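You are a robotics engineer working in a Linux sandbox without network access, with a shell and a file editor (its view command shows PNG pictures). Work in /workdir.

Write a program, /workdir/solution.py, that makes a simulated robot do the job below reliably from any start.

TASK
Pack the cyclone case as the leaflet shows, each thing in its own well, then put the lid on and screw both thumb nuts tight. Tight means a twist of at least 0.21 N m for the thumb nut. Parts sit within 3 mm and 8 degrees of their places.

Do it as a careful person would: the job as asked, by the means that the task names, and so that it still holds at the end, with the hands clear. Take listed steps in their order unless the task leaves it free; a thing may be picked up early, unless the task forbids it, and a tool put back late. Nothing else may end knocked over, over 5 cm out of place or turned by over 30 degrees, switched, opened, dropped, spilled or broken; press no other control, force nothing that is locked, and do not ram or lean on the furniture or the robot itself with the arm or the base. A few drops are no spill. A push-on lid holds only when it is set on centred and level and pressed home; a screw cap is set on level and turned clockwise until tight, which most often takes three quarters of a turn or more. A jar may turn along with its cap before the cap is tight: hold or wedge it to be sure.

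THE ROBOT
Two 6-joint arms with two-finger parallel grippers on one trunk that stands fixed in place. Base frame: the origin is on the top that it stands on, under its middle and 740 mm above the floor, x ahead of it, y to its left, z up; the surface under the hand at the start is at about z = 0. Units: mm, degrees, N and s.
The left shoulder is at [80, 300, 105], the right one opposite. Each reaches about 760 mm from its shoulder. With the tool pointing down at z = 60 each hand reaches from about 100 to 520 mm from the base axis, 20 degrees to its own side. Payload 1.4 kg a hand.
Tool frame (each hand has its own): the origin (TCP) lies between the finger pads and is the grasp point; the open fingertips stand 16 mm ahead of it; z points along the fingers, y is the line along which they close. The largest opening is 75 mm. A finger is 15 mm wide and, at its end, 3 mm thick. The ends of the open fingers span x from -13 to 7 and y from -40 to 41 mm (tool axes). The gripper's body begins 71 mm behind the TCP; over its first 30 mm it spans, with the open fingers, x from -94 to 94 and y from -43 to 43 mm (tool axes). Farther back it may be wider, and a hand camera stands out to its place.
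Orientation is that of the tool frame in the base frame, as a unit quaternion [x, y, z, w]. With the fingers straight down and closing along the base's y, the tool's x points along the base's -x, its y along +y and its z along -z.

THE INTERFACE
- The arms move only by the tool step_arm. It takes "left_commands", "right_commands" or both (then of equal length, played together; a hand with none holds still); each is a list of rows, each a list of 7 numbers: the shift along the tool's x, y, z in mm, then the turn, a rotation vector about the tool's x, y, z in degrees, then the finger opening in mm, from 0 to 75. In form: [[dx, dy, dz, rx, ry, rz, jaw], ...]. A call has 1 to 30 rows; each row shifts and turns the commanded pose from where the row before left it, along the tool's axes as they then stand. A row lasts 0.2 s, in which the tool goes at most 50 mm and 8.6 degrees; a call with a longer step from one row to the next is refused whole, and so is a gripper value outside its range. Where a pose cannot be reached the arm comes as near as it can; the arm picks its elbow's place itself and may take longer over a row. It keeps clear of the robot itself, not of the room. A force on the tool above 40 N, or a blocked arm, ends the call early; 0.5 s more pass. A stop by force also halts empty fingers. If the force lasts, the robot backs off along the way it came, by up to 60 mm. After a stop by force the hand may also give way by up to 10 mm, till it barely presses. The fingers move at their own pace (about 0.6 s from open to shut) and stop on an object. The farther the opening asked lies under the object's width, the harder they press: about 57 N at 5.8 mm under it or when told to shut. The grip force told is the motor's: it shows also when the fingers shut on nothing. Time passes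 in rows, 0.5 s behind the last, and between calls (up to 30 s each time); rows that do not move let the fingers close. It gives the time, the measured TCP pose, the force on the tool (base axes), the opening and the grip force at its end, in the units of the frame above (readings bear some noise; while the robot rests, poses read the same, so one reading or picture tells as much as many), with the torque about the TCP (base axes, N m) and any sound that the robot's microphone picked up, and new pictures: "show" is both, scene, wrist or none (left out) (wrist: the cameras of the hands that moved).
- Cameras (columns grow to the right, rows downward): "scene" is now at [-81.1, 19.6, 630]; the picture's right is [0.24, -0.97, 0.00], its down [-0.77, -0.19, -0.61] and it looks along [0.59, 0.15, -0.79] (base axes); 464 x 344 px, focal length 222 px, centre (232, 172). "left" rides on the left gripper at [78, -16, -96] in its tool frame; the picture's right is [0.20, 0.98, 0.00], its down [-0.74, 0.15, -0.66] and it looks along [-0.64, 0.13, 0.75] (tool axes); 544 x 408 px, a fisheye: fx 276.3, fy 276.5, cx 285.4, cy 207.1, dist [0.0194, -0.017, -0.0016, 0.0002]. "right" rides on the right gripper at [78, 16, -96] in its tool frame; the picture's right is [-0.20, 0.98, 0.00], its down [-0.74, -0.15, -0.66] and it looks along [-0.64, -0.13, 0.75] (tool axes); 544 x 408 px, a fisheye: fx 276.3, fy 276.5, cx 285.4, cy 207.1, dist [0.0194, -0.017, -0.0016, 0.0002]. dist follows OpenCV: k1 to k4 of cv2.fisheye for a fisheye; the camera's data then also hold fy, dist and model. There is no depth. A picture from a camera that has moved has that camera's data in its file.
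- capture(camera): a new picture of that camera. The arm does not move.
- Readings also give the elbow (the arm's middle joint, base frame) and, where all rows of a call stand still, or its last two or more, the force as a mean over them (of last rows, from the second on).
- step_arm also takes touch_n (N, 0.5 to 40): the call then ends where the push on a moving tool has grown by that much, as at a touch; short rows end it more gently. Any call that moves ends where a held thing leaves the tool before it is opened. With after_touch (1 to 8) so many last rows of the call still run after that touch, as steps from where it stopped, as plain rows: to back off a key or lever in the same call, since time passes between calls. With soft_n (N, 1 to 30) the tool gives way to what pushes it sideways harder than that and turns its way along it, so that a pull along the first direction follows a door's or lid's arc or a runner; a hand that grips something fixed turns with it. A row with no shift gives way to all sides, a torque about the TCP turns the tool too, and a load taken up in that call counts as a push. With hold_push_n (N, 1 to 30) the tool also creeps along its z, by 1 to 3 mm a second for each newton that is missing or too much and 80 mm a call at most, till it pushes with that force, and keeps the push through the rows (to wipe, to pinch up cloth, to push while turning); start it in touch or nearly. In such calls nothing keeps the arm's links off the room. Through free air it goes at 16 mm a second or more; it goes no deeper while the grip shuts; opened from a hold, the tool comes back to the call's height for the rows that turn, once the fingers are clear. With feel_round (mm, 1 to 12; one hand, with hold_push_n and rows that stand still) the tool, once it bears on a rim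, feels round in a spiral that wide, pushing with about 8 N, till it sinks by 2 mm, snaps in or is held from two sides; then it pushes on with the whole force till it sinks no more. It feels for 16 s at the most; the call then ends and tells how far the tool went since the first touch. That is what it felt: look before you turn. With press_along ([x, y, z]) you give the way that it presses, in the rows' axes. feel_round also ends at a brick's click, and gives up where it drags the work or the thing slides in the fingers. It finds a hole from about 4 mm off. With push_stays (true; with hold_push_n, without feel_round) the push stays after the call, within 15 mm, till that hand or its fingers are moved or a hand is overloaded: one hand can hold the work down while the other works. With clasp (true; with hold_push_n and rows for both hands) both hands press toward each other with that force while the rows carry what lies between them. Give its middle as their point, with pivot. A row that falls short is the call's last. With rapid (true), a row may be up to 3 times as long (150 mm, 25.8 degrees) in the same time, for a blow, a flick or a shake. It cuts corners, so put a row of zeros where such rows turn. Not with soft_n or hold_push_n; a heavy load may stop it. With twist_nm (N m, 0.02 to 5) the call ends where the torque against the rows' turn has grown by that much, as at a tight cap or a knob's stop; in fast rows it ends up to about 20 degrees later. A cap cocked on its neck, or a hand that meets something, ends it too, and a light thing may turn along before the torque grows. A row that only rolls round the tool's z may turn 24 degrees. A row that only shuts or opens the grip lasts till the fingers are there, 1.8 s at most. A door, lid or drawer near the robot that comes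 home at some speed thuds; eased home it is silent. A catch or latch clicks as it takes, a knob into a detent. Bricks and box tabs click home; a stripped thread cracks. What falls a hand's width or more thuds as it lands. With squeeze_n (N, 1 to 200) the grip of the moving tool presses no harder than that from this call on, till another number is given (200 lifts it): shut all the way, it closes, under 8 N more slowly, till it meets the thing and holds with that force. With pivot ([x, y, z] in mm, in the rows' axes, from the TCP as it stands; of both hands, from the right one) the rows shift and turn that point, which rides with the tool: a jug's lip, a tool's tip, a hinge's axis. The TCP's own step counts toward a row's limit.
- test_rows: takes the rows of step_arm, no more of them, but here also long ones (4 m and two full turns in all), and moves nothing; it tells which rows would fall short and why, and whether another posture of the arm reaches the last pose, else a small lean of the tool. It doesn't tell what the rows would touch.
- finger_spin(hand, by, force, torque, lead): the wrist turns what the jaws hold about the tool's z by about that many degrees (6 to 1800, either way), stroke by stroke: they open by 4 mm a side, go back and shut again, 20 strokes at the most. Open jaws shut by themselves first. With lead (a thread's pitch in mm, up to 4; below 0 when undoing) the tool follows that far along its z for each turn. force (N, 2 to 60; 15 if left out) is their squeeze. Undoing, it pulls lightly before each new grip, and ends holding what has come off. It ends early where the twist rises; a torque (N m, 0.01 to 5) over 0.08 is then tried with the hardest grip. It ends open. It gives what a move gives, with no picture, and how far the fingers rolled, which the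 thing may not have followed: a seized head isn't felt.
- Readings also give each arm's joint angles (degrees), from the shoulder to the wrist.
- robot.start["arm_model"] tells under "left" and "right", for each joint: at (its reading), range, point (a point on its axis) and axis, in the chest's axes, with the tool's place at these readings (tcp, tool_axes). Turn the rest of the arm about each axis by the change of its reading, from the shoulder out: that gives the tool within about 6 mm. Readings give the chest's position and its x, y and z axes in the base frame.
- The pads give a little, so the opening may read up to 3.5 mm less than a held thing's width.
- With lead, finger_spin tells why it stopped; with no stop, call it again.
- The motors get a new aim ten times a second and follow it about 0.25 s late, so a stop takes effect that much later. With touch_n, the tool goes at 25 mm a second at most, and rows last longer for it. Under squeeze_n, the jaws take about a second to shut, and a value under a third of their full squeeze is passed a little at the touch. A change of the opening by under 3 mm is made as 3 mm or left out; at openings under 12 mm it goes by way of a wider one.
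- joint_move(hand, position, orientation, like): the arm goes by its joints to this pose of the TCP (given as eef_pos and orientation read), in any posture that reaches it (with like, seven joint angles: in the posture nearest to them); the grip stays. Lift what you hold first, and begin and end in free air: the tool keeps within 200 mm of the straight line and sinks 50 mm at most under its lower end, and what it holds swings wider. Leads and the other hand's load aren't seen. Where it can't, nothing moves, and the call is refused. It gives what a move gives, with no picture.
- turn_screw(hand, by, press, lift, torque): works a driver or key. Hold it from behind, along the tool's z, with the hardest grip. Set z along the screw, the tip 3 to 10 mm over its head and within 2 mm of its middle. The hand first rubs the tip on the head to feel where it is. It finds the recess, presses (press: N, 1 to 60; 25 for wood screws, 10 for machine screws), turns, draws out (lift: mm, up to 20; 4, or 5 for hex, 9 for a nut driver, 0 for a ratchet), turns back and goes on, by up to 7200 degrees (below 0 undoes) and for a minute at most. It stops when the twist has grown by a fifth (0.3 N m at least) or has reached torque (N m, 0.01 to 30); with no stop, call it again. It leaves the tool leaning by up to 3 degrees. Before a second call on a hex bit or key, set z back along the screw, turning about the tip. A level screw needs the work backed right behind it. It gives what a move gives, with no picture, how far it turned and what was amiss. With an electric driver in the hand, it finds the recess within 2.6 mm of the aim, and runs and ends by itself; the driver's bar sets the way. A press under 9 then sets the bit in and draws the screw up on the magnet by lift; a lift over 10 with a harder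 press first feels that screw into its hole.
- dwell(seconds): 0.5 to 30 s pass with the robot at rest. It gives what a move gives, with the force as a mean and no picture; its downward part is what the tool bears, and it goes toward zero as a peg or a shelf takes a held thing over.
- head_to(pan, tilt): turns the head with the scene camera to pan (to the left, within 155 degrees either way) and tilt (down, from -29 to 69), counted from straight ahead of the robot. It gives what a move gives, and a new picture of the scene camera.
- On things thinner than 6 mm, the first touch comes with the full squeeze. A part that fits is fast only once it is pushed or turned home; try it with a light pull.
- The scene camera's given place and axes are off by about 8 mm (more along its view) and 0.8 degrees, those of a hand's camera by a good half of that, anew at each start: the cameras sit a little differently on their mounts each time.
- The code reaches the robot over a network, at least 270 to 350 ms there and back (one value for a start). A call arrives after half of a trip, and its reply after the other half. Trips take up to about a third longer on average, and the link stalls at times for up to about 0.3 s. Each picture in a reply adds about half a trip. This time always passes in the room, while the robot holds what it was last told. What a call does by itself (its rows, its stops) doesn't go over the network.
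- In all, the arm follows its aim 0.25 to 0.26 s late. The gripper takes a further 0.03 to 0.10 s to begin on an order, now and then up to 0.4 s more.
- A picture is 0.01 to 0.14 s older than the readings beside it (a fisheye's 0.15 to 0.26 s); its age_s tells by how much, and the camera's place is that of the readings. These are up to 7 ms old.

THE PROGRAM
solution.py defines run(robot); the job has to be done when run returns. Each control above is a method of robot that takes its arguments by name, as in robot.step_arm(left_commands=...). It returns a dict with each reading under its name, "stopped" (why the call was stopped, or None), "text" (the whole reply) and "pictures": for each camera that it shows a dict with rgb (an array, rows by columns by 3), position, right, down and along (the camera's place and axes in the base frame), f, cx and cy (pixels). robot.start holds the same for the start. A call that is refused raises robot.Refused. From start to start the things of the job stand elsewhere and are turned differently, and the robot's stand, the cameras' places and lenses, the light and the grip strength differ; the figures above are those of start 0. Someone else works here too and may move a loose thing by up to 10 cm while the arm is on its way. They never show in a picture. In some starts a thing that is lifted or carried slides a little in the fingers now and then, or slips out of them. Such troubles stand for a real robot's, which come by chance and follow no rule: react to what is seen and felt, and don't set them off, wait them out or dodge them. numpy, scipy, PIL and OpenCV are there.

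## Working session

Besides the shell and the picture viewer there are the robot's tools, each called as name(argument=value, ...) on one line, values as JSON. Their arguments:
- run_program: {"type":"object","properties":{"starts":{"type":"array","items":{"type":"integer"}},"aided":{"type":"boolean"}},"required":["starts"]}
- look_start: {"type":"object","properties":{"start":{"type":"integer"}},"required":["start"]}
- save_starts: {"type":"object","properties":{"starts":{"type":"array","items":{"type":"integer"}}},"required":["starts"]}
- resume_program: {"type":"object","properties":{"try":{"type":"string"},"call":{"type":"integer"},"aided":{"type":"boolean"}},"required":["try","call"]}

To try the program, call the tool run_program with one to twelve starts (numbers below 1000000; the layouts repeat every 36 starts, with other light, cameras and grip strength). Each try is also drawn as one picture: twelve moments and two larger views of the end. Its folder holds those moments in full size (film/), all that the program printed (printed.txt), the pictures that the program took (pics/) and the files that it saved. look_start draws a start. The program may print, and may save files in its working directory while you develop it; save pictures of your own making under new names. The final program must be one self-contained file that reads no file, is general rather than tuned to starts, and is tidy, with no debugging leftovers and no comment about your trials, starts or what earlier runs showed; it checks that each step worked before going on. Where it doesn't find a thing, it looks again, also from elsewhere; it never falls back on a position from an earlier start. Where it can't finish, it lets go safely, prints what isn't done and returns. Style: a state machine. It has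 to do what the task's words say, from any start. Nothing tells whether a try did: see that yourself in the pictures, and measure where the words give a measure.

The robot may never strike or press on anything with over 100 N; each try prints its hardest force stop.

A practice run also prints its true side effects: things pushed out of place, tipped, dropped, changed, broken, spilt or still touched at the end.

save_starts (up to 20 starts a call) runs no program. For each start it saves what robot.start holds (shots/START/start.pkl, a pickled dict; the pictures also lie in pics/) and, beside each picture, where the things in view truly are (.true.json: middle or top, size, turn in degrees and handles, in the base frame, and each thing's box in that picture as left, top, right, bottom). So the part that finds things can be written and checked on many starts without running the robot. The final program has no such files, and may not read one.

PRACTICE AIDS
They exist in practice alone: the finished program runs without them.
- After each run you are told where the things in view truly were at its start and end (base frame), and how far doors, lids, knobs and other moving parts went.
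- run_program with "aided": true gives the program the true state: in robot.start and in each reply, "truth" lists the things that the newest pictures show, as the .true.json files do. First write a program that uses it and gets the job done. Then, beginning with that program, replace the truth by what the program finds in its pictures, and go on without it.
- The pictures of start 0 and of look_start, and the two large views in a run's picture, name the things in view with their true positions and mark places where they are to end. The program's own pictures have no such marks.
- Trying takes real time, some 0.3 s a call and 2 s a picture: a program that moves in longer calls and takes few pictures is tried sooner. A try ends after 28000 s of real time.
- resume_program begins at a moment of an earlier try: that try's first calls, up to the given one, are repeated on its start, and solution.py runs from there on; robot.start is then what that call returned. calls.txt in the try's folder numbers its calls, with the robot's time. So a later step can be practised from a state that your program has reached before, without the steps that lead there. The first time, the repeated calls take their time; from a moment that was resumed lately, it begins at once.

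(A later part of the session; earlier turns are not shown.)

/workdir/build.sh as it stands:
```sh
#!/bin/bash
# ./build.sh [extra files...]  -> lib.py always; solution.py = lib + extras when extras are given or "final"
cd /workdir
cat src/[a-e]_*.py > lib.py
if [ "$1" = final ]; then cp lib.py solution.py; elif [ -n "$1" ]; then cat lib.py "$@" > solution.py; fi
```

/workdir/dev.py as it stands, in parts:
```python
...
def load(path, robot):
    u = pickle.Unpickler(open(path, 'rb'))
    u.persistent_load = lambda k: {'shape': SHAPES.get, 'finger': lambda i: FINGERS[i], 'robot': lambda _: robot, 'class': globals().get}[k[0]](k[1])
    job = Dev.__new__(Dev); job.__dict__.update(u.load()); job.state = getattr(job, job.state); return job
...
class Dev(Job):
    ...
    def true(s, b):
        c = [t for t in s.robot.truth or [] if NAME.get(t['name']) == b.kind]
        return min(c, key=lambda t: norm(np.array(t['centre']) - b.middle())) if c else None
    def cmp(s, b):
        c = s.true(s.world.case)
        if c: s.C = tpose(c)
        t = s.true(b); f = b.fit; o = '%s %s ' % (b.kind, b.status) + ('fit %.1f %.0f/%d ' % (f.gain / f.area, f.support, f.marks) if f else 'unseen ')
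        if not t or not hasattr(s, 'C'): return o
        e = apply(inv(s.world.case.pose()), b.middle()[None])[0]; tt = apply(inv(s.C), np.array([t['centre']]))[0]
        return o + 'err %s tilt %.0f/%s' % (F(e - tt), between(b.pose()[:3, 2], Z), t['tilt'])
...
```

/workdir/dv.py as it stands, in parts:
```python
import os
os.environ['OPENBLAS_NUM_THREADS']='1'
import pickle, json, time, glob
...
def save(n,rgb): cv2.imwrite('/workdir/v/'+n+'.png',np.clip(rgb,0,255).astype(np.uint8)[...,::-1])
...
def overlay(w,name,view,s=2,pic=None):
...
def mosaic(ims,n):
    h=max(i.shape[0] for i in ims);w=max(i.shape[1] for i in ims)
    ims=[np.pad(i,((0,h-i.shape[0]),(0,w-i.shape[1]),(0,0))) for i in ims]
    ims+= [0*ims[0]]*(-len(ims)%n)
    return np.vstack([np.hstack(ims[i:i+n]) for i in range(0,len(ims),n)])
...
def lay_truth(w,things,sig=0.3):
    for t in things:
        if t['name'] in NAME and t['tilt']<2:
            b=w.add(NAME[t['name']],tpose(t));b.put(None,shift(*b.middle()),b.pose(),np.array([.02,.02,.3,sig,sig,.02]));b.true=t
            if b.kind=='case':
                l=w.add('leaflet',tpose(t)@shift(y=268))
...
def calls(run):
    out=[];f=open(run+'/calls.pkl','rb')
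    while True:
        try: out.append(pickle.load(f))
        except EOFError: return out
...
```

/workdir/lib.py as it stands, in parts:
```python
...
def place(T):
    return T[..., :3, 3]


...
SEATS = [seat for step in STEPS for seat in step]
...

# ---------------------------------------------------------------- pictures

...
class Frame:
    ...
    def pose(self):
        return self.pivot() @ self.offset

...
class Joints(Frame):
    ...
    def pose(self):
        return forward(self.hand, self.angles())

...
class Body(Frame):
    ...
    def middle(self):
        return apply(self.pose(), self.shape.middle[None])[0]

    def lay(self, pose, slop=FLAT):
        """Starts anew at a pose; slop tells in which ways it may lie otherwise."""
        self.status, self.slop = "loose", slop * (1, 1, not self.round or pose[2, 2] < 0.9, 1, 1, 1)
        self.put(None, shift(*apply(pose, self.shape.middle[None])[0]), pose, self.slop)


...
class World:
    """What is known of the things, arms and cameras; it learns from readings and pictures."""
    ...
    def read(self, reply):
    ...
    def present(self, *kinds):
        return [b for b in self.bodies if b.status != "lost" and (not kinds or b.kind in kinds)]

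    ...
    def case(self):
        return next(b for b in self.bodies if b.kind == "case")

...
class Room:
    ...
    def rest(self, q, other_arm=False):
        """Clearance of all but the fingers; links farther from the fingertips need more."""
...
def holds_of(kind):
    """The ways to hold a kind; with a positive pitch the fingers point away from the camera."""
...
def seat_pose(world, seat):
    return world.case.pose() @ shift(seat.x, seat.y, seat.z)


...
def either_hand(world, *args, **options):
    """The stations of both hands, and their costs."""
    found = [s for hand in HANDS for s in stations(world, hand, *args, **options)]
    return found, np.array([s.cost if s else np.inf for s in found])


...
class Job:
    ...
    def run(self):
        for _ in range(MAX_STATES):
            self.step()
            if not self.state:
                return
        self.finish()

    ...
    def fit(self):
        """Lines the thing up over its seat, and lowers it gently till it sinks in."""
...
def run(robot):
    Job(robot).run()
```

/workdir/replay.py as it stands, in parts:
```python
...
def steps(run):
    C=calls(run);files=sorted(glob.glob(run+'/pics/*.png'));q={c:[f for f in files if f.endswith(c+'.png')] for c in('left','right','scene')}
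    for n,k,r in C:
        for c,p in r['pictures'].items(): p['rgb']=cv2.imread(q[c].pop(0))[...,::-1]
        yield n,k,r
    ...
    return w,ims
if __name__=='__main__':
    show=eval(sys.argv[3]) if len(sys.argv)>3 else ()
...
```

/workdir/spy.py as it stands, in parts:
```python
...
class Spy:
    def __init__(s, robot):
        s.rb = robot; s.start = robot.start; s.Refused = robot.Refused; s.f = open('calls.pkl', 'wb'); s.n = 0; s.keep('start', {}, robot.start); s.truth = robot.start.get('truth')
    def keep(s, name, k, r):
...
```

run_program(starts=[2], aided=true)

```text
start 2: the program ran to its end; ended at 0 s after 0 calls; force stops 0; side effects: none; picture: runs/017_start2/film.png
truly, at the start (base frame, mm): cyclone case middle [368.0, 85.0, 51.0], turned -135.0 degrees; large battery middle [230.0, -293.0, 31.0], turned 99.0 degrees; large battery middle [457.0, -19.0, 31.0], turned -28.0 degrees; large battery middle [186.0, 119.0, 31.0], turned 160.0 degrees; large battery middle [144.0, -164.0, 31.0], turned -14.0 degrees; tablet tube middle [339.0, 264.0, 33.0], turned -139.0 degrees; antiseptic flask middle [688.0, 221.0, 33.0], turned -5.0 degrees; pocket radio middle [114.0, 14.0, 31.0], turned -50.0 degrees; pocket torch middle [155.0, 50.0, 15.0], turned -45.0 degrees; flat sardine tin middle [583.0, 183.0, 30.0], turned -136.0 degrees; flat sardine tin middle [230.0, -74.0, 30.0], turned -135.0 degrees; storm candle middle [528.0, 215.0, 29.0], turned -93.0 degrees; storm candle middle [465.0, 282.0, 29.0], turned -24.0 degrees; storm candle middle [403.0, 336.0, 29.0], turned 147.0 degrees; storm matchbox middle [171.0, -45.0, 27.0], turned -127.0 degrees; bandage roll middle [287.0, -89.0, 27.0], turned 44.0 degrees
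truly, at the end (base frame, mm): cyclone case middle [368.0, 85.0, 51.0], turned -135.0 degrees; large battery middle [230.0, -293.0, 31.0], turned 99.0 degrees; large battery middle [457.0, -19.0, 31.0], turned -28.0 degrees; large battery middle [186.0, 119.0, 31.0], turned 160.0 degrees; large battery middle [144.0, -164.0, 31.0], turned -14.0 degrees; tablet tube middle [339.0, 264.0, 33.0], turned -139.0 degrees; antiseptic flask middle [688.0, 221.0, 33.0], turned -5.0 degrees; pocket radio middle [114.0, 14.0, 31.0], turned -50.0 degrees; pocket torch middle [155.0, 50.0, 15.0], turned -45.0 degrees; flat sardine tin middle [583.0, 183.0, 30.0], turned -136.0 degrees; flat sardine tin middle [230.0, -74.0, 30.0], turned -135.0 degrees; storm candle middle [528.0, 215.0, 29.0], turned -93.0 degrees; storm candle middle [465.0, 282.0, 29.0], turned -24.0 degrees; storm candle middle [403.0, 336.0, 29.0], turned 147.0 degrees; storm matchbox middle [171.0, -45.0, 27.0], turned -127.0 degrees; bandage roll middle [287.0, -89.0, 27.0], turned 44.0 degrees
  job.run()
    ~~~~~~~^^
  File "solution.py", line 1544, in run
    self.step()
    ~~~~~~~~~^^
  File "solution.py", line 2003, in step
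    s.say(name, '>', s.state and s.state.__name__, more, 'cpu %.0f' % (time.process_time() - t))
    ~~~~~^^^^^^^^^^^^^^^^^^^^^^^^^^^^^^^^^^^^^^^^^^^^^^^^^^^^^^^^^^^^^^^^^^^^^^^^^^^^^^^^^^^^^^^
  File "solution.py", line 1968, in say
    def say(s, *a): log('[%d %.0f]' % (s.robot.n, s.robot.last['t'] if hasattr(s.robot, 'last') else 0), *a)
                                                  ~~~~~~~~~~~~^^^^^
TypeError: 'function' object is not subscriptable
```

```bash
cd /workdir && sed -i "s/s.truth = robot.start.get('truth')$/s.truth = robot.start.get('truth'); s.last = robot.start/" spy.py && ./build.sh spy.py dev.py && cat > t.py <<'E'
from dv import *
import sys
for n,kind,k in (('3','tube',5),('33','candle',10),('33','candle',11),('33','candle',12)):
    s=pickle.load(open(f'shots/{n}/start.pkl','rb'));w=World(s);w.floor=0
    th={(t['name'],tuple(t['centre'])):t for c in('scene','left','right') for t in json.load(open(f'shots/{n}/pics/000_{c}.true.json'))['things']}
    lay_truth(w,th.values());C=w.case.pose()
    for seat in SEATS[:k]:
        b=[b for b in w.present(seat.kind) if b.status=='loose']
        if b: b[0].lay(seat_pose(w,seat));b[0].status='packed'
    b=w.present(kind)[-1];seat=SEATS[k];print(n,seat,place(seat_pose(w,seat)))
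    def tr(f,e,a):
        if f.f_code.co_name!='stations': return None
        def loc(f,e,a):
            if e=='return':
                L=f.f_locals;print(L['hand'],len(L['i']),'of',L['risen'].shape,L['risen'].sum(1),L['stood'].sum(1))
                if 'clear' in L: print(np.c_[L['holds'].pitch[L['hold']],L['fingers'].max(0),L['room'].rest(L['q']),L['clear']][np.argsort(-L['clear'])[:2]])
            return loc
        return loc
    sys.settrace(tr);either_hand(w,b,seat_pose(w,seat),holds_of(kind),seat);sys.settrace(None)
E
python t.py
```

```text
3 Seat(kind='tube', x=63, y=71, z=12.0, mouth=40.0) [ 421. -143.   12.]
left 93 of (3, 111) [81 93 96] [76 93]
[[35.    8.86 22.    8.86]
 [35.    7.75 22.    7.75]]
right 348 of (3, 376) [287 336 348] [375 376]
[[10.   19.14 22.   19.14]
 [25.   18.74 19.92 18.74]]
33 Seat(kind='candle', x=-107, y=-71, z=12.0, mouth=40.0) [428.46 245.87  12.  ]
left 363 of (3, 387) [322 359 363] [387 386]
[[ 5.   14.81 22.   14.81]
 [ 5.   14.81 22.   14.81]]
right 34 of (3, 41) [29 32 34] [26 37]
[[60.   10.37  6.61  6.61]
 [65.   10.52  3.6   3.6 ]]
33 Seat(kind='candle', x=-60, y=-71, z=12.0, mouth=40.0) [395.22 212.63  12.  ]
left 378 of (3, 398) [347 374 378] [398 398]
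[[35.   11.86 22.   11.86]
 [40.   11.84 22.   11.84]]
right 61 of (3, 73) [54 58 63] [51 62]
[[60.   11.39 17.13 11.39]
 [50.   10.63 21.42 10.63]]
33 Seat(kind='candle', x=-13, y=-71, z=12.0, mouth=40.0) [361.99 179.4   12.  ]
left 391 of (3, 402) [354 381 391] [402 400]
[[35.   11.86 22.   11.86]
 [40.   11.84 22.   11.84]]
right 100 of (3, 119) [ 90 100 104] [ 83 101]
[[45.   11.66 22.   11.66]
 [50.   11.53 22.   11.53]]
```

run_program(starts=[2], aided=true)

```text
start 2: the program ran to its end; ended at 2767 s after 1051 calls; force stops 0; side effects: none; picture: runs/018_start2/film.png
truly, at the start (base frame, mm): cyclone case middle [368.0, 85.0, 51.0], turned -135.0 degrees; large battery middle [230.0, -293.0, 31.0], turned 99.0 degrees; large battery middle [457.0, -19.0, 31.0], turned -28.0 degrees; large battery middle [186.0, 119.0, 31.0], turned 160.0 degrees; large battery middle [144.0, -164.0, 31.0], turned -14.0 degrees; tablet tube middle [339.0, 264.0, 33.0], turned -139.0 degrees; antiseptic flask middle [688.0, 221.0, 33.0], turned -5.0 degrees; pocket radio middle [114.0, 14.0, 31.0], turned -50.0 degrees; pocket torch middle [155.0, 50.0, 15.0], turned -45.0 degrees; flat sardine tin middle [583.0, 183.0, 30.0], turned -136.0 degrees; flat sardine tin middle [230.0, -74.0, 30.0], turned -135.0 degrees; storm candle middle [528.0, 215.0, 29.0], turned -93.0 degrees; storm candle middle [465.0, 282.0, 29.0], turned -24.0 degrees; storm candle middle [403.0, 336.0, 29.0], turned 147.0 degrees; storm matchbox middle [171.0, -45.0, 27.0], turned -127.0 degrees; bandage roll middle [287.0, -89.0, 27.0], turned 44.0 degrees
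truly, at the end (base frame, mm): cyclone case middle [359.0, 79.0, 51.0], turned -134.0 degrees; large battery middle [427.0, 48.0, 43.0], turned -142.0 degrees; large battery middle [488.0, 111.0, 43.0], turned 68.0 degrees; large battery middle [396.0, 15.0, 43.0], turned 125.0 degrees; large battery middle [457.0, 79.0, 43.0], turned 119.0 degrees; tablet tube middle [368.0, -15.0, 45.0], turned -70.0 degrees; antiseptic flask middle [337.0, -48.0, 45.0], turned -22.0 degrees; pocket radio middle [414.0, 107.0, 43.0], turned -134.0 degrees; pocket torch middle [336.0, 24.0, 41.0], turned -134.0 degrees; flat sardine tin middle [380.0, 136.0, 42.0], turned -134.0 degrees; flat sardine tin middle [302.0, 56.0, 42.0], turned 46.0 degrees; storm candle middle [349.0, 171.0, 41.0], turned -45.0 degrees; storm candle middle [318.0, 137.0, 41.0], turned -17.0 degrees; storm candle middle [383.0, 205.0, 41.0], turned 132.0 degrees; storm matchbox middle [278.0, 97.0, 39.0], turned 46.0 degrees; bandage roll middle [238.0, 54.0, 39.0], turned 109.0 degrees
Not done: battery, battery, battery, battery, flask, tube, torch, radio, tin, tin, candle, candle, candle, bandage, matchbox, lid, nut, nut
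packed 0 tight 0 setbacks 36 calls 1051
```

```bash
cd /workdir && L=runs/018_start2/log.txt; wc -l $L; grep -c look $L; sed -n 1,62p $L | cut -c1-170; grep -n "SETBACK" $L | head -14 | cut -c1-170
```

```text
1018 runs/018_start2/log.txt
383
[0 0] find_case > calibrate  cpu 1
[5 14]    look  +bandage[290 -89 26] +candle[532 213 28] +tube[343 264 33] +candle[469 281 28] +battery[188 119 29]
[10 30]    look  +tin[232 -76 30] +battery[145 -166 29] +radio[116 12 32] +matchbox[173 -47 27] +candle[407 335 28] +torch[158 48 14]
[10 30] calibrate > survey  cpu 6
[13 42]    look  +battery[231 -294 29]
[13 42] survey > survey  cpu 1
[15 48]    look  +lid[595 453 42]
[15 48] survey > survey  cpu 2
[17 54]    look  +tin[589 179 30]
[17 54] survey > survey  cpu 1
[19 58]    look  +battery[461 -21 29] +flask[695 217 32]
[19 58] survey > survey  cpu 1
[22 69]    look 
[22 69] survey > survey  cpu 0
[24 73]    look 
[24 73] survey > survey  cpu 1
[28 87]    look  +nut[231 -183 10] +nut[311 -159 10] -torch
[28 87] survey > survey  cpu 1
[30 92]    look 
[30 92] survey > survey  cpu 0
[32 97]    look  +torch[162 50 14]
[32 97] survey > survey  cpu 1
[35 107]    look 
[35 107] survey > survey  cpu 1
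[35 107] survey > choose  cpu 0
[35 107] choose > approach battery left cost 6 lean 0 open 55 at [193 120 29] -> (20, 71) cpu 4
[37 116]    look battery loose fit 2.0 71/88 err [-0.9 -0.3 -1.6] tilt 0/0
[38 119]    reach [0.3 -0.0 0.4 0.5 -1.9 -0.2]
[39 120]    look battery loose fit 2.1 84/102 err [-0.9 -0.2 -1.6] tilt 0/0
[40 121]    reach [0.2 0.2 -0.0 -1.0 0.7 0.1]
[40 121] approach > grip  cpu 1
[41 123] grip > lift 32.2 cpu 0
[43 126]    look battery held fit 1.3 65/95 err [-1.4 -0.2 -1.0] tilt 0/0
[43 126] lift > carry  cpu 0
[45 130]    look battery held fit 2.0 80/94 err [-0.6 1.1 -0.4] tilt 9/9
[45 130] carry > fit  cpu 0
[46 132]    lower 47 foot [0.6 -1.7 46.3] tilt 0.5 F [-3 2 -3]
[47 133]    look battery held fit 1.9 70/90 err [-0.5 0.1 -1.3] tilt 1/1
[48 134]    lower 45 foot [0.1 -0.2 44.7] tilt 0.2 F [-6 4 -4]
[49 136]    lower 28 foot [-0.1 1.4 31.7] tilt 0.3 F [-0 -1 -0]
[49 136] fit > sink  cpu 1
[50 137]    lower 13 foot [-0.0 0.8 13.9] tilt 0.2 F [-0 0 2]
[50 137] sink > release  cpu 0
[53 141]    look battery loose fit 1.8 55/76 err [-1.5 0.1 0.6] tilt 1/0
[53 141] release > choose  cpu 0
[53 141] choose > approach battery left cost 7 lean 15 open 55 at [147 -165 29] -> (-68, 71) cpu 2
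[55 147]    look battery loose fit 2.3 82/94 err [0.8 0.1 -1.6] tilt 0/0
[56 149]    reach [0.2 0.0 -0.0 -1.8 -0.7 -1.8]
[57 150]    look battery loose fit 2.7 90/100 err [0.8 0.1 -1.6] tilt 0/0
[59 153]    reach [-0.3 -0.2 0.0 -0.3 -0.9 2.2]
[59 153] approach > grip  cpu 0
[60 155] grip > lift 32.0 cpu 0
[62 157]    look battery held fit 2.7 77/97 err [0.5 -0.1 0.6] tilt 1/1
[62 157] lift > carry  cpu 0
[64 164]    look battery held fit 2.8 82/93 err [-0.3 0.3 -1.1] tilt 4/4
[64 164] carry > fit  cpu 0
[65 166]    lower 47 foot [-0.3 2.5 51.7] tilt 1.4 F [2 -2 0]
[66 167]    look battery held fit 2.9 82/94 err [-0.4 0.3 -0.8] tilt 1/1
[67 169]    lower 45 foot [0.3 -0.8 46.1] tilt 0.3 F [-9 5 -5]
[68 170]    lower 28 foot [1.1 -0.9 28.2] tilt 0.4 F [-2 3 -2]
[68 170] fit > sink  cpu 0
[69 171]    lower 13 foot [0.6 -1.3 12.9] tilt 0.4 F [8 -5 0]
243:[249 514] SETBACK approach Setback("the hand didn't get to the tin")
273:[279 557] SETBACK release Setback("the tin doesn't sit in its seat")
345:[348 694] SETBACK approach Setback("the bandage doesn't show clearly")
394:[395 788] SETBACK approach Setback("the bandage doesn't show clearly")
558:[578 1374] SETBACK survey Setback('out of reach')
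639:[668 1683] SETBACK survey Setback('out of reach')
718:[756 1996] SETBACK survey Setback('out of reach')
769:[813 2197] SETBACK survey Setback('out of reach')
880:[941 2627] SETBACK survey Setback('out of reach')
885:[945 2632] SETBACK survey Setback('out of reach')
890:[949 2637] SETBACK survey Setback('out of reach')
895:[953 2642] SETBACK survey Setback('out of reach')
900:[957 2647] SETBACK survey Setback('out of reach')
905:[961 2652] SETBACK survey Setback('out of reach')
```

```bash
cd /workdir && L=runs/018_start2/log.txt; grep -E "choose > approach|SETBACK| \+| -[a-z]" $L | sed -n 9,75p | cut -c1-150; sed -n '236,246p;262,276p' $L | cut -c1-150
```

```text
[35 107] choose > approach battery left cost 6 lean 0 open 55 at [193 120 29] -> (20, 71) cpu 4
[53 141] choose > approach battery left cost 7 lean 15 open 55 at [147 -165 29] -> (-68, 71) cpu 2
[72 175] choose > approach battery right cost 9 lean 25 open 55 at [233 -296 29] -> (-24, 71) cpu 1
[92 212] choose > approach battery left cost 9 lean 25 open 55 at [463 -24 29] -> (-112, 71) cpu 1
[112 254] choose > approach battery left cost 9 lean 16 open 55 at [464 73 53] -> (-68, 71) cpu 1
[114 258] choose > approach tube left cost 5 lean 0 open 46 at [349 262 33] -> (63, 71) cpu 1
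[138 296] choose > approach flask left cost 21 lean 50 open 39 at [697 213 32] -> (107, 71) cpu 0
[161 332] choose > approach radio left cost 6 lean 0 open 50 at [119 15 32] -> (-58, 21) cpu 3
[184 372] choose > approach torch right cost 16 lean 5 open 47 at [161 50 15] -> (56, 21) cpu 1
[203 421] choose > approach torch left cost 16 lean 0 open 47 at [122 99 15] -> (56, 21) cpu 1
[223 460] choose > approach tin left cost 5 lean 0 open 46 at [233 -75 30] -> (56.0, -25) cpu 2
[246 507] choose > approach tin left cost 17 lean 25 open 57 at [591 177 30] -> (-56.0, -25) cpu 1
[249 514] SETBACK approach Setback("the hand didn't get to the tin")
[253 518] choose > approach tin left cost 23 lean 30 open 58 at [592 177 30] -> (-56.0, -25) cpu 1
[279 557] SETBACK release Setback("the tin doesn't sit in its seat")
[282 562] choose > approach battery right cost 7 lean 19 open 55 at [401 21 46] -> (20, 71) cpu 1
[285 574] choose > approach candle left cost 5 lean 0 open 52 at [413 332 28] -> (-107, -71) cpu 3
[303 613] choose > approach candle left cost 5 lean 0 open 52 at [474 278 28] -> (-13, -71) cpu 1
[326 651] choose > approach candle left cost 8 lean 15 open 52 at [537 209 28] -> (-60, -71) cpu 0
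[345 684] choose > approach bandage right cost 5 lean 0 open 58 at [291 -91 26] -> (102, -71) cpu 1
[348 694] SETBACK approach Setback("the bandage doesn't show clearly")
[351 698] choose > approach flask right cost 5 lean 4 open 39 at [344 -44 51] -> (107, 71) cpu 1
[369 727] choose > approach matchbox left cost 5 lean 0 open 38 at [174 -46 27] -> (43, -71) cpu 1
[392 777] choose > approach bandage right cost 10 lean 0 open 58 at [291 -91 26] -> (102, -71) cpu 1
[395 788] SETBACK approach Setback("the bandage doesn't show clearly")
[398 792] choose > approach bandage right cost 17 lean 5 open 58 at [291 -91 26] -> (102, -71) cpu 1
[421 841]    look  -case
[427 854]    look  -candle
[429 859]    look  +candle[328 131 28] -torch
[431 864]    look  +torch[361 1 14] +candle[342 137 28]
[433 870]    look  -candle
[435 875]    look  -bandage -tin
[437 880]    look  +bandage[260 71 26] -tin
[439 888]    look  -bandage -radio -battery
[441 897]    look  +tin[305 57 30] +tin[388 136 30] +battery[436 42 29] -battery
[443 905]    look  -tin -battery -nut -tube -matchbox -battery -tin -battery
[446 916]    look  +nut[308 -161 10]
[451 930]    look  +tin[376 119 51] +radio[412 81 32] +candle[370 195 28] -flask -candle
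[453 935]    look  +candle[365 170 28] +candle[402 207 28] +candle[329 135 28]
[455 942]    look  -candle -tin -radio
[457 949]    look  -candle
[459 955]    look  +battery[437 49 29]
[461 962]    look  +matchbox[302 104 27] -battery
[463 968]    look  +tube[389 -15 33] +bandage[258 61 26] +tin[325 61 30] +radio[448 112 32] -candle
[465 977]    look  +candle[376 176 28] +tin[404 140 30] -nut -radio
[467 984]    look  +candle[376 126 28] -nut
[469 990]    look  +flask[352 -45 33] -candle
[471 996]    look  +candle[404 169 28]
[473 1003]    look  +battery[414 17 29] -matchbox
[475 1011]    look  +radio[438 107 32]
[477 1019]    look  +tin[317 56 30] +battery[415 17 29] -candle
[479 1025]    look  +bandage[257 61 26] +candle[374 177 28] +matchbox[298 104 27]
[481 1033]    look  +candle[357 111 28] -candle -tin
[483 1038]    look  +candle[409 209 28] +tin[403 139 30] -tube
[485 1048]    look  +battery[511 110 29] +battery[477 80 29] +radio[437 108 32] +battery[446 49 29]
[488 1060]    look  +tube[384 -11 33] -bandage
[491 1070]    look  -tin -tin
[494 1081]    look  +tin[416 152 30]
[497 1091]    look  +matchbox[300 106 27] -battery -candle -battery
[499 1096]    look  -flask -battery -candle
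[501 1105]    look  -tube -battery
[503 1109]    look  +battery[495 99 29] +candle[318 130 28]
[505 1116]    look  +candle[408 210 28] -battery
[507 1123]    look  +battery[519 75 29] -candle
[509 1132]    look  -candle
[512 1145]    look  +nut[230 -184 10] +nut[309 -161 10]
[518 1169]    look  +battery[404 22 29] +battery[436 55 29]
[243 502]    lower 13 foot [1.5 -0.2 13.9] tilt 0.2 F [3 -1 0]
[243 502] sink > release  cpu 0
[246 507]    look tin loose fit 3.6 71/83 err [-1.3 -0.2 -0.7] tilt 1/0
[246 507] release > choose  cpu 0
[246 507] choose > approach tin left cost 17 lean 25 open 57 at [591 177 30] -> (-56.0, -25) cpu 1
[248 512]    look tin loose fit 2.6 99/113 err [-0.4 0.8 0.1] tilt 0/0
[249 514]    reach [0.1 2.8 0.2 -4.0 0.8 -20.1]
[249 514] SETBACK approach Setback("the hand didn't get to the tin")
[249 514] approach > recover  cpu 0
[253 518]    look tin loose fit 2.7 94/111 err [-0.7 0.9 0.0] tilt 0/0
[253 518] recover > choose  cpu 0
[268 543]    look tin held fit 2.9 81/121 err [-0.7 0.2 0.4] tilt 1/1
[269 545]    lower 45 foot [1.1 0.1 44.5] tilt 0.2 F [-0 -0 -2]
[270 546]    lower 28 foot [0.1 2.2 39.2] tilt 0.9 F [2 -4 8]
[271 547]    lower 47 foot [0.5 -1.5 47.4] tilt 0.1 F [-4 3 -3]
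[272 548]    look tin held fit 2.9 92/131 err [0.0 0.4 -0.3] tilt 0/0
[274 551]    lower 45 foot [-0.4 0.3 45.2] tilt 0.2 F [4 -4 1]
[275 552]    lower 28 foot [-0.4 0.2 30.7] tilt 0.2 F [-1 -0 -0]
[275 552] fit > sink  cpu 2
[276 554]    lower 13 foot [1.1 0.4 15.0] tilt 0.1 F [-0 -2 1]
[276 554] sink > release  cpu 0
[279 557]    look tin loose fit 3.7 91/98 err [-3.7 -2.3 -2.3] tilt 3/0
[279 557] SETBACK release Setback("the tin doesn't sit in its seat")
[279 557] release > recover  cpu 0
[282 562]    look tin loose fit 3.7 89/97 err [-3.2 -2.5 -1.9] tilt 4/0
[282 562] recover > choose  cpu 0
```

```bash
cd /workdir && L=runs/018_start2/log.txt; sed -n '340,350p;388,450p' $L | cut -c1-130
```

```text
[342 680] sink > release  cpu 0
[345 684]    look candle loose fit 3.4 13/15 err [0.3 -0.6 1.1] tilt 2/0
[345 684] release > choose  cpu 0
[345 684] choose > approach bandage right cost 5 lean 0 open 58 at [291 -91 26] -> (102, -71) cpu 1
[348 694]    look bandage loose fit 3.1 33/73 err [-0.5 0.3 -0.9] tilt 0/0
[348 694] SETBACK approach Setback("the bandage doesn't show clearly")
[348 694] approach > recover  cpu 1
[351 698]    look bandage loose fit 3.1 32/73 err [-0.5 0.3 -0.9] tilt 0/0
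[351 698] recover > choose  cpu 1
[351 698] choose > approach flask right cost 5 lean 4 open 39 at [344 -44 51] -> (107, 71) cpu 1
[353 704]    look flask loose fit 3.4 35/39 err [-0.3 -1.3 6.5] tilt 3/0
[389 773]    lower 13 foot [0.1 -0.6 11.4] tilt 0.2 F [-1 -1 2]
[389 773] sink > release  cpu 0
[392 777]    look matchbox loose fit 3.3 16/23 err [-1.3 0.4 -1.1] tilt 2/0
[392 777] release > choose  cpu 1
[392 777] choose > approach bandage right cost 10 lean 0 open 58 at [291 -91 26] -> (102, -71) cpu 1
[395 788]    look bandage loose fit 3.2 33/69 err [-0.9 0.1 -1.0] tilt 0/0
[395 788] SETBACK approach Setback("the bandage doesn't show clearly")
[395 788] approach > recover  cpu 1
[398 792]    look bandage loose fit 3.1 27/68 err [-0.9 0.1 -1.0] tilt 0/0
[398 792] recover > choose  cpu 0
[398 792] choose > approach bandage right cost 17 lean 5 open 58 at [291 -91 26] -> (102, -71) cpu 1
[400 797]    look bandage loose fit 3.2 38/74 err [-0.9 0.2 -1.0] tilt 0/0
[401 800]    reach [0.2 0.1 -0.1 1.7 1.4 2.1]
[402 800]    look bandage loose fit 3.1 51/91 err [-0.9 0.2 -1.0] tilt 0/0
[404 804]    reach [0.1 0.1 -0.1 0.4 -0.1 -0.1]
[404 804] approach > grip  cpu 1
[405 806] grip > lift 34.8 cpu 0
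[407 809]    look bandage held fit 3.6 78/94 err [0.5 0.2 -1.1] tilt 0/0
[407 809] lift > carry  cpu 1
[409 814]    look bandage held fit 3.2 71/94 err [0.5 0.5 0.1] tilt 3/3
[409 814] carry > fit  cpu 1
[410 817]    lower 47 foot [-0.4 2.3 48.7] tilt 0.3 F [-2 -2 -0]
[411 818]    look bandage held fit 3.4 74/93 err [-0.0 0.6 0.1] tilt 0/0
[412 820]    lower 28 foot [-0.1 1.0 29.0] tilt 0.1 F [0 2 1]
[412 820] fit > sink  cpu 1
[413 821]    lower 13 foot [-0.3 0.2 13.9] tilt 0.3 F [0 1 2]
[413 821] sink > release  cpu 0
[416 825]    look bandage loose fit 3.1 32/44 err [0.4 -0.1 -0.1] tilt 2/0
[416 825] release > choose  cpu 1
[416 825] choose > inspect  cpu 0
[419 838]    look 
[421 841]    look  -case
[421 841] inspect > choose  cpu 2
[421 841] choose > survey  cpu 0
[423 845]    look 
[423 845] survey > survey  cpu 1
[425 849]    look 
[425 849] survey > survey  cpu 2
[427 854]    look  -candle
[427 854] survey > survey  cpu 1
[429 859]    look  +candle[328 131 28] -torch
[429 859] survey > survey  cpu 1
[431 864]    look  +torch[361 1 14] +candle[342 137 28]
[431 864] survey > survey  cpu 2
[433 870]    look  -candle
[433 870] survey > survey  cpu 2
[435 875]    look  -bandage -tin
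[435 875] survey > survey  cpu 2
[437 880]    look  +bandage[260 71 26] -tin
[437 880] survey > survey  cpu 1
[439 888]    look  -bandage -radio -battery
[439 888] survey > survey  cpu 2
[441 897]    look  +tin[305 57 30] +tin[388 136 30] +battery[436 42 29] -battery
[441 897] survey > survey  cpu 2
[443 905]    look  -tin -battery -nut -tube -matchbox -battery -tin -battery
[443 905] survey > survey  cpu 2
[446 916]    look  +nut[308 -161 10]
[446 916] survey > survey  cpu 1
[448 920]    look 
[448 920] survey > survey  cpu 2
[451 930]    look  +tin[376 119 51] +radio[412 81 32] +candle[370 195 28] -flask -candle
[451 930] survey > survey  cpu 2
[453 935]    look  +candle[365 170 28] +candle[402 207 28] +candle[329 135 28]
```

```bash
cd /workdir && cat > rp.py <<'E'
"""python rp.py RUN first last [show,...]: feeds the recorded replies first+1..last to the checkpointed world (current code)."""
import os,sys
os.environ['OPENBLAS_NUM_THREADS']='1'
exec(open('/workdir/lib.py').read()+open('/workdir/spy.py').read()+open('/workdir/dev.py').read())
import glob,dv
def log(*a): print(*a)
def recorded(run):
    C=dv.calls(run);files=sorted(glob.glob(run+'/pics/*.png'),key=lambda f:int(os.path.basename(f).split('_')[0]));q={c:[f for f in files if f.endswith(c+'.png')] for c in('left','right','scene')}
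    for n,k,r in C:
        for c,p in r['pictures'].items(): p['file']=q[c].pop(0)
    return C
def with_rgb(r):
    for p in r['pictures'].values(): p['rgb']=cv2.imread(p['file'])[...,::-1]
    return r
class Out(Exception): pass
class Tape(Spy):
    class Refused(Exception): pass
    def __init__(s,run,n,last):
        s.C=recorded(run);s.base=int(open(run+'/base.txt').read()) if os.path.exists(run+'/base.txt') else 0
        s.n=n;s.end=last;s.start=s.last=with_rgb(s.C[n-s.base][2]);s.truth=s.last.get('truth')
    def __getattr__(s,name):
        def call(**k):
            while True:
                s.n+=1
                if s.n>s.end or s.n-s.base>=len(s.C): raise Out
                n,kk,r=s.C[s.n-s.base]
                if 'show' in k and 'show' not in kk: s.job.world.read(r);continue
                if 'show' in kk and 'show' not in k: s.n-=1;r=s.last
                break
            s.last=with_rgb(r);s.truth=r.get('truth');return r
        return call
def replay(run,first,last,show=(),scale=2,hook=None):
    ck=sorted(glob.glob(run+'/ck_%04d_*'%first),key=os.path.getmtime)[0] if first else None
    rb=Tape(run,first,last);job=load(ck,rb) if ck else Dev(rb);rb.job=job;ims=[];globals()['dump']=lambda *a:None
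    plain=World.observe
    def observe(w,name,pic,*a,**k):
        v=plain(w,name,pic,*a,**k)
        if rb.n in show: ims.append(dv.overlay(w,name,v,scale,pic['rgb']))
        if hook: hook(job,rb.n,name,v)
        return v
    World.observe=observe
    try: job.run()
    except Out: pass
    World.observe=plain
    if ims: dv.save('o',dv.mosaic(ims,2 if scale>1 else 4))
    return job
if __name__=='__main__' and len(sys.argv)>3 and sys.argv[0]=='rp.py':
    replay(glob.glob('runs/'+sys.argv[1]+'*')[0],int(sys.argv[2]),int(sys.argv[3]),eval(sys.argv[4]+',') if len(sys.argv)>4 else (),int(sys.argv[5]) if len(sys.argv)>5 else 2)
E
ls runs/018_start2 | grep -E "ck_0(41[0-9]|10|11|34)" | tr '\n' ' '; ls runs/018_start2/pics | head -8 | tr '\n' ' '; python rp.py 018 416 421 419,421
```

```text
ck_0101_carry.pkl ck_0103_fit.pkl ck_0109_release.pkl ck_0112_approach.pkl ck_0112_choose.pkl ck_0114_approach.pkl ck_0114_choose.pkl ck_0342_release.pkl ck_0345_approach.pkl ck_0345_choose.pkl ck_0348_recover.pkl ck_0413_release.pkl ck_0416_choose.pkl ck_0416_inspect.pkl 000_left.json 000_left.png 000_right.json 000_right.png 000_scene.json 000_scene.png 004_left.json 004_left.png [416 825] choose > inspect  cpu 0
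[419 838]    look 
[421 841]    look  -case
[421 841] inspect > choose  cpu 2
[421 841] choose > survey  cpu 0
```

View /workdir/v/o.png

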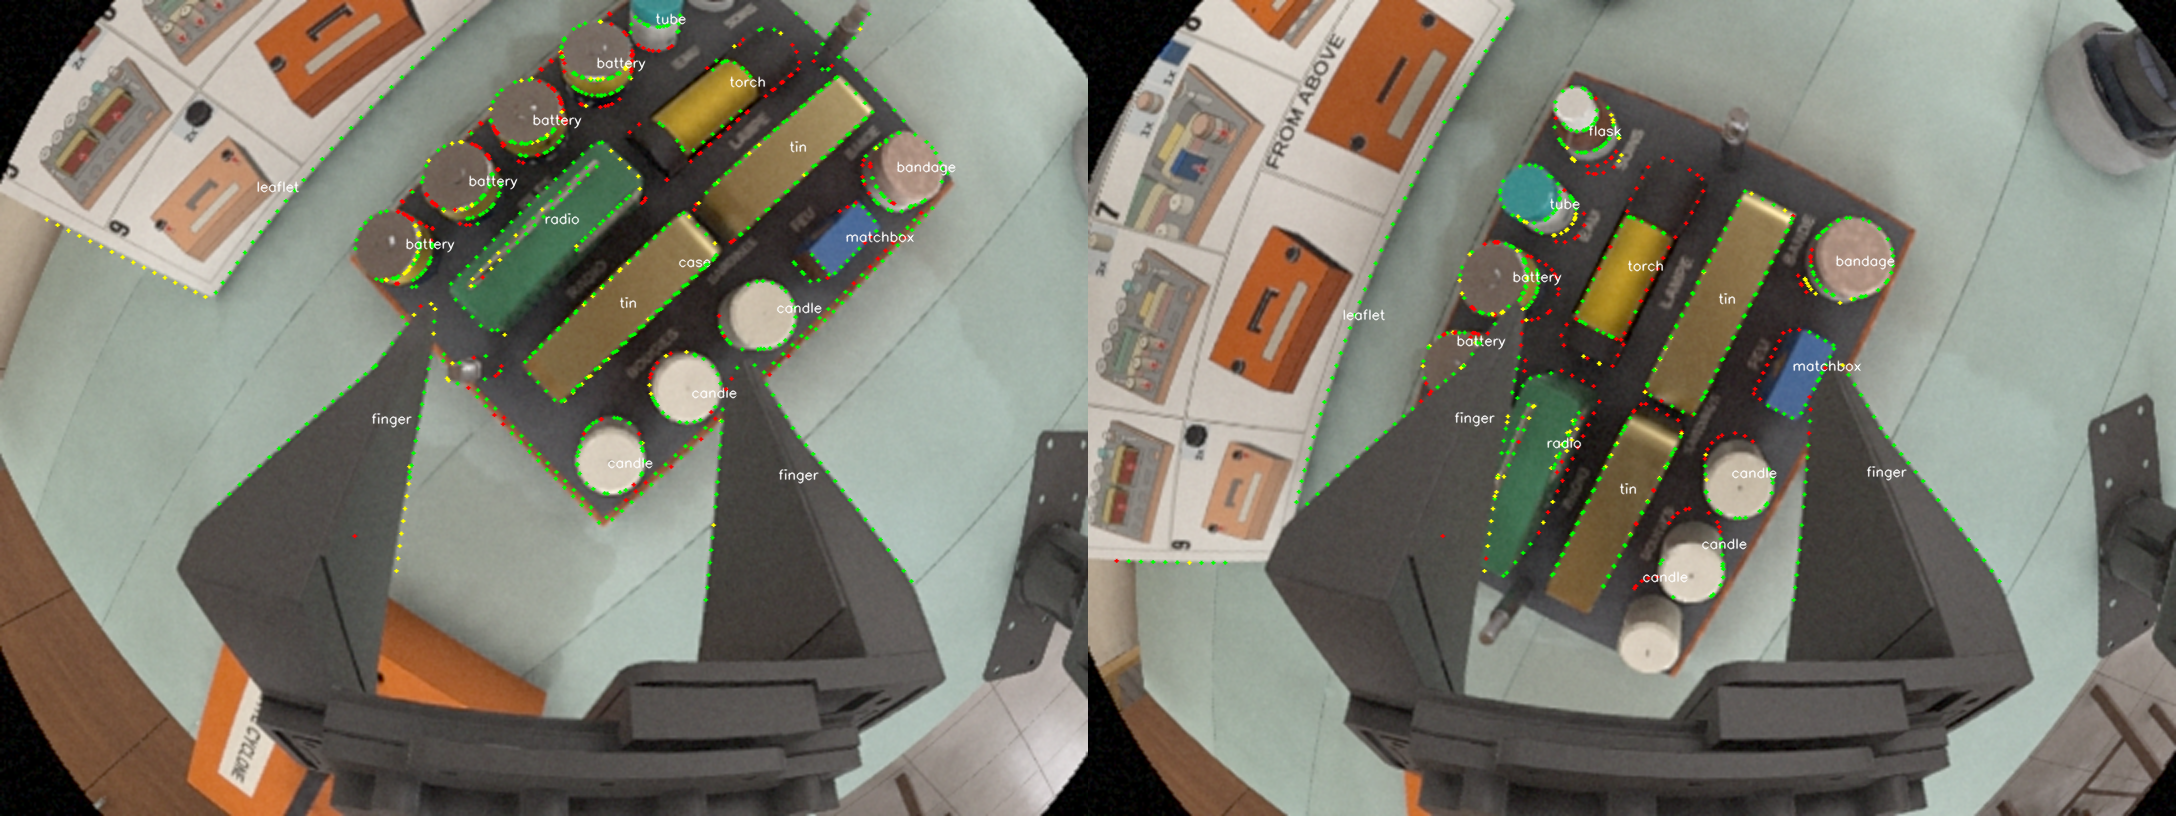

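```bash
cd /workdir && L=runs/018_start2/log.txt; sed -n '/^\[103 /,/^\[114 /p' $L | cut -c1-140 | tail -12; cat > t.py <<'E'
import sys;sys.argv=['x']
from rp import *
import rp
ims=[]
def hook(job,n,name,v):
    if n in (112,279,348,351):
        im=dv.overlay(job.world,name,v,2,v.rgb);ims.append(im[:560,200:1000])
    print(n,[(b.kind,b.status,'%.1f %.0f/%d'%(b.fit.gain/b.fit.area,b.fit.support,b.fit.marks),round(b.middle()[2])) for b in job.world.present() if b.fit and (b.status=='packed' or b.kind in('case','bandage'))])
replay('runs/018_start2',109,112,hook=hook);replay('runs/018_start2',276,279,hook=hook);replay('runs/018_start2',345,351,hook=hook)
dv.save('o',dv.mosaic(ims,2))
E
python t.py | cut -c1-600
```

```text
[103 242] carry > fit  cpu 0
[104 244]    lower 47 foot [2.9 -0.9 51.7] tilt 0.4 F [-1 1 -2]
[105 245]    look battery held fit 2.8 70/85 err [-0.2 0.3 -0.9] tilt 1/1
[107 248]    lower 45 foot [0.2 1.4 46.3] tilt 0.3 F [3 -1 0]
[108 249]    lower 28 foot [0.7 1.4 30.7] tilt 0.2 F [2 -2 1]
[108 249] fit > sink  cpu 1
[109 250]    lower 13 foot [0.0 0.7 16.9] tilt 0.1 F [1 0 -0]
[109 250] sink > release  cpu 0
[112 254]    look battery loose fit 2.8 53/63 err [1.6 0.3 -0.2] tilt 1/0
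[112 254] release > choose  cpu 0
[112 254] choose > approach battery left cost 9 lean 16 open 55 at [464 73 53] -> (-68, 71) cpu 1
[114 258]    look battery loose fit 2.7 61/76 err [-0.3 0.1 -0.5] tilt 1/0
112 [('case', 'loose', '2.1 214/230', 51), ('battery', 'packed', '3.5 21/26', 53)]
[112 254]    look battery loose fit 2.8 53/64 err [1.5 0.3 -0.4] tilt 1/0
[112 254] release > choose  cpu 0
[112 254] choose > approach battery left cost 9 lean 15 open 55 at [464 72 53] -> (-68, 71) cpu 0
279 [('case', 'loose', '0.8 156/194', 51), ('radio', 'packed', '3.5 66/81', 45), ('battery', 'packed', '2.0 46/62', 42), ('battery', 'packed', '3.2 15/20', 42), ('battery', 'packed', '1.1 38/48', 41)]
[279 557]    look tin loose fit 3.6 66/73 err [-3.1 -1.5 -1.5] tilt 2/0
[279 557] release > choose  cpu 0
[279 557] choose > approach battery right cost 7 lean 19 open 55 at [401 20 46] -> (20, 71) cpu 2
[345 684] choose > approach bandage right cost 5 lean 0 open 58 at [291 -91 26] -> (102, -71) cpu 2
348 [('case', 'loose', '1.5 178/276', 51), ('candle', 'packed', '2.7 4/4', 40), ('candle', 'packed', '3.2 6/8', 40), ('battery', 'packed', '2.3 27/31', 42), ('bandage', 'loose', '3.1 33/73', 26), ('radio', 'packed', '2.8 21/36', 43), ('torch', 'packed', '2.8 19/36', 41), ('tin', 'packed', '3.0 41/51', 42), ('battery', 'packed', '2.2 23/27', 41), ('tin', 'packed', '3.1 28/33', 42), ('flask', 'packed', '3.1 26/30', 51)]
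[348 694]    look bandage loose fit 3.1 33/73 err [-0.5 0.4 -0.9] tilt 0/0
[348 694] SETBACK approach Setback("the bandage doesn't show clearly")
[348 694] approach > recover  cpu 1
351 [('case', 'loose', '1.4 166/258', 51), ('candle', 'packed', '2.9 1/4', 40), ('candle', 'packed', '3.2 6/7', 40), ('bandage', 'loose', '3.1 32/73', 26), ('radio', 'packed', '2.9 18/30', 43), ('torch', 'packed', '2.9 20/34', 41), ('tin', 'packed', '3.0 42/53', 42), ('tin', 'packed', '3.3 31/35', 42), ('flask', 'packed', '3.4 29/34', 52)]
[351 698]    look bandage loose fit 3.1 32/73 err [-0.5 0.3 -0.9] tilt 0/0
[351 698] recover > choose  cpu 1
[351 698] choose > approach flask right cost 5 lean 4 open 39 at [344 -44 52] -> (107, 71) cpu 1
```

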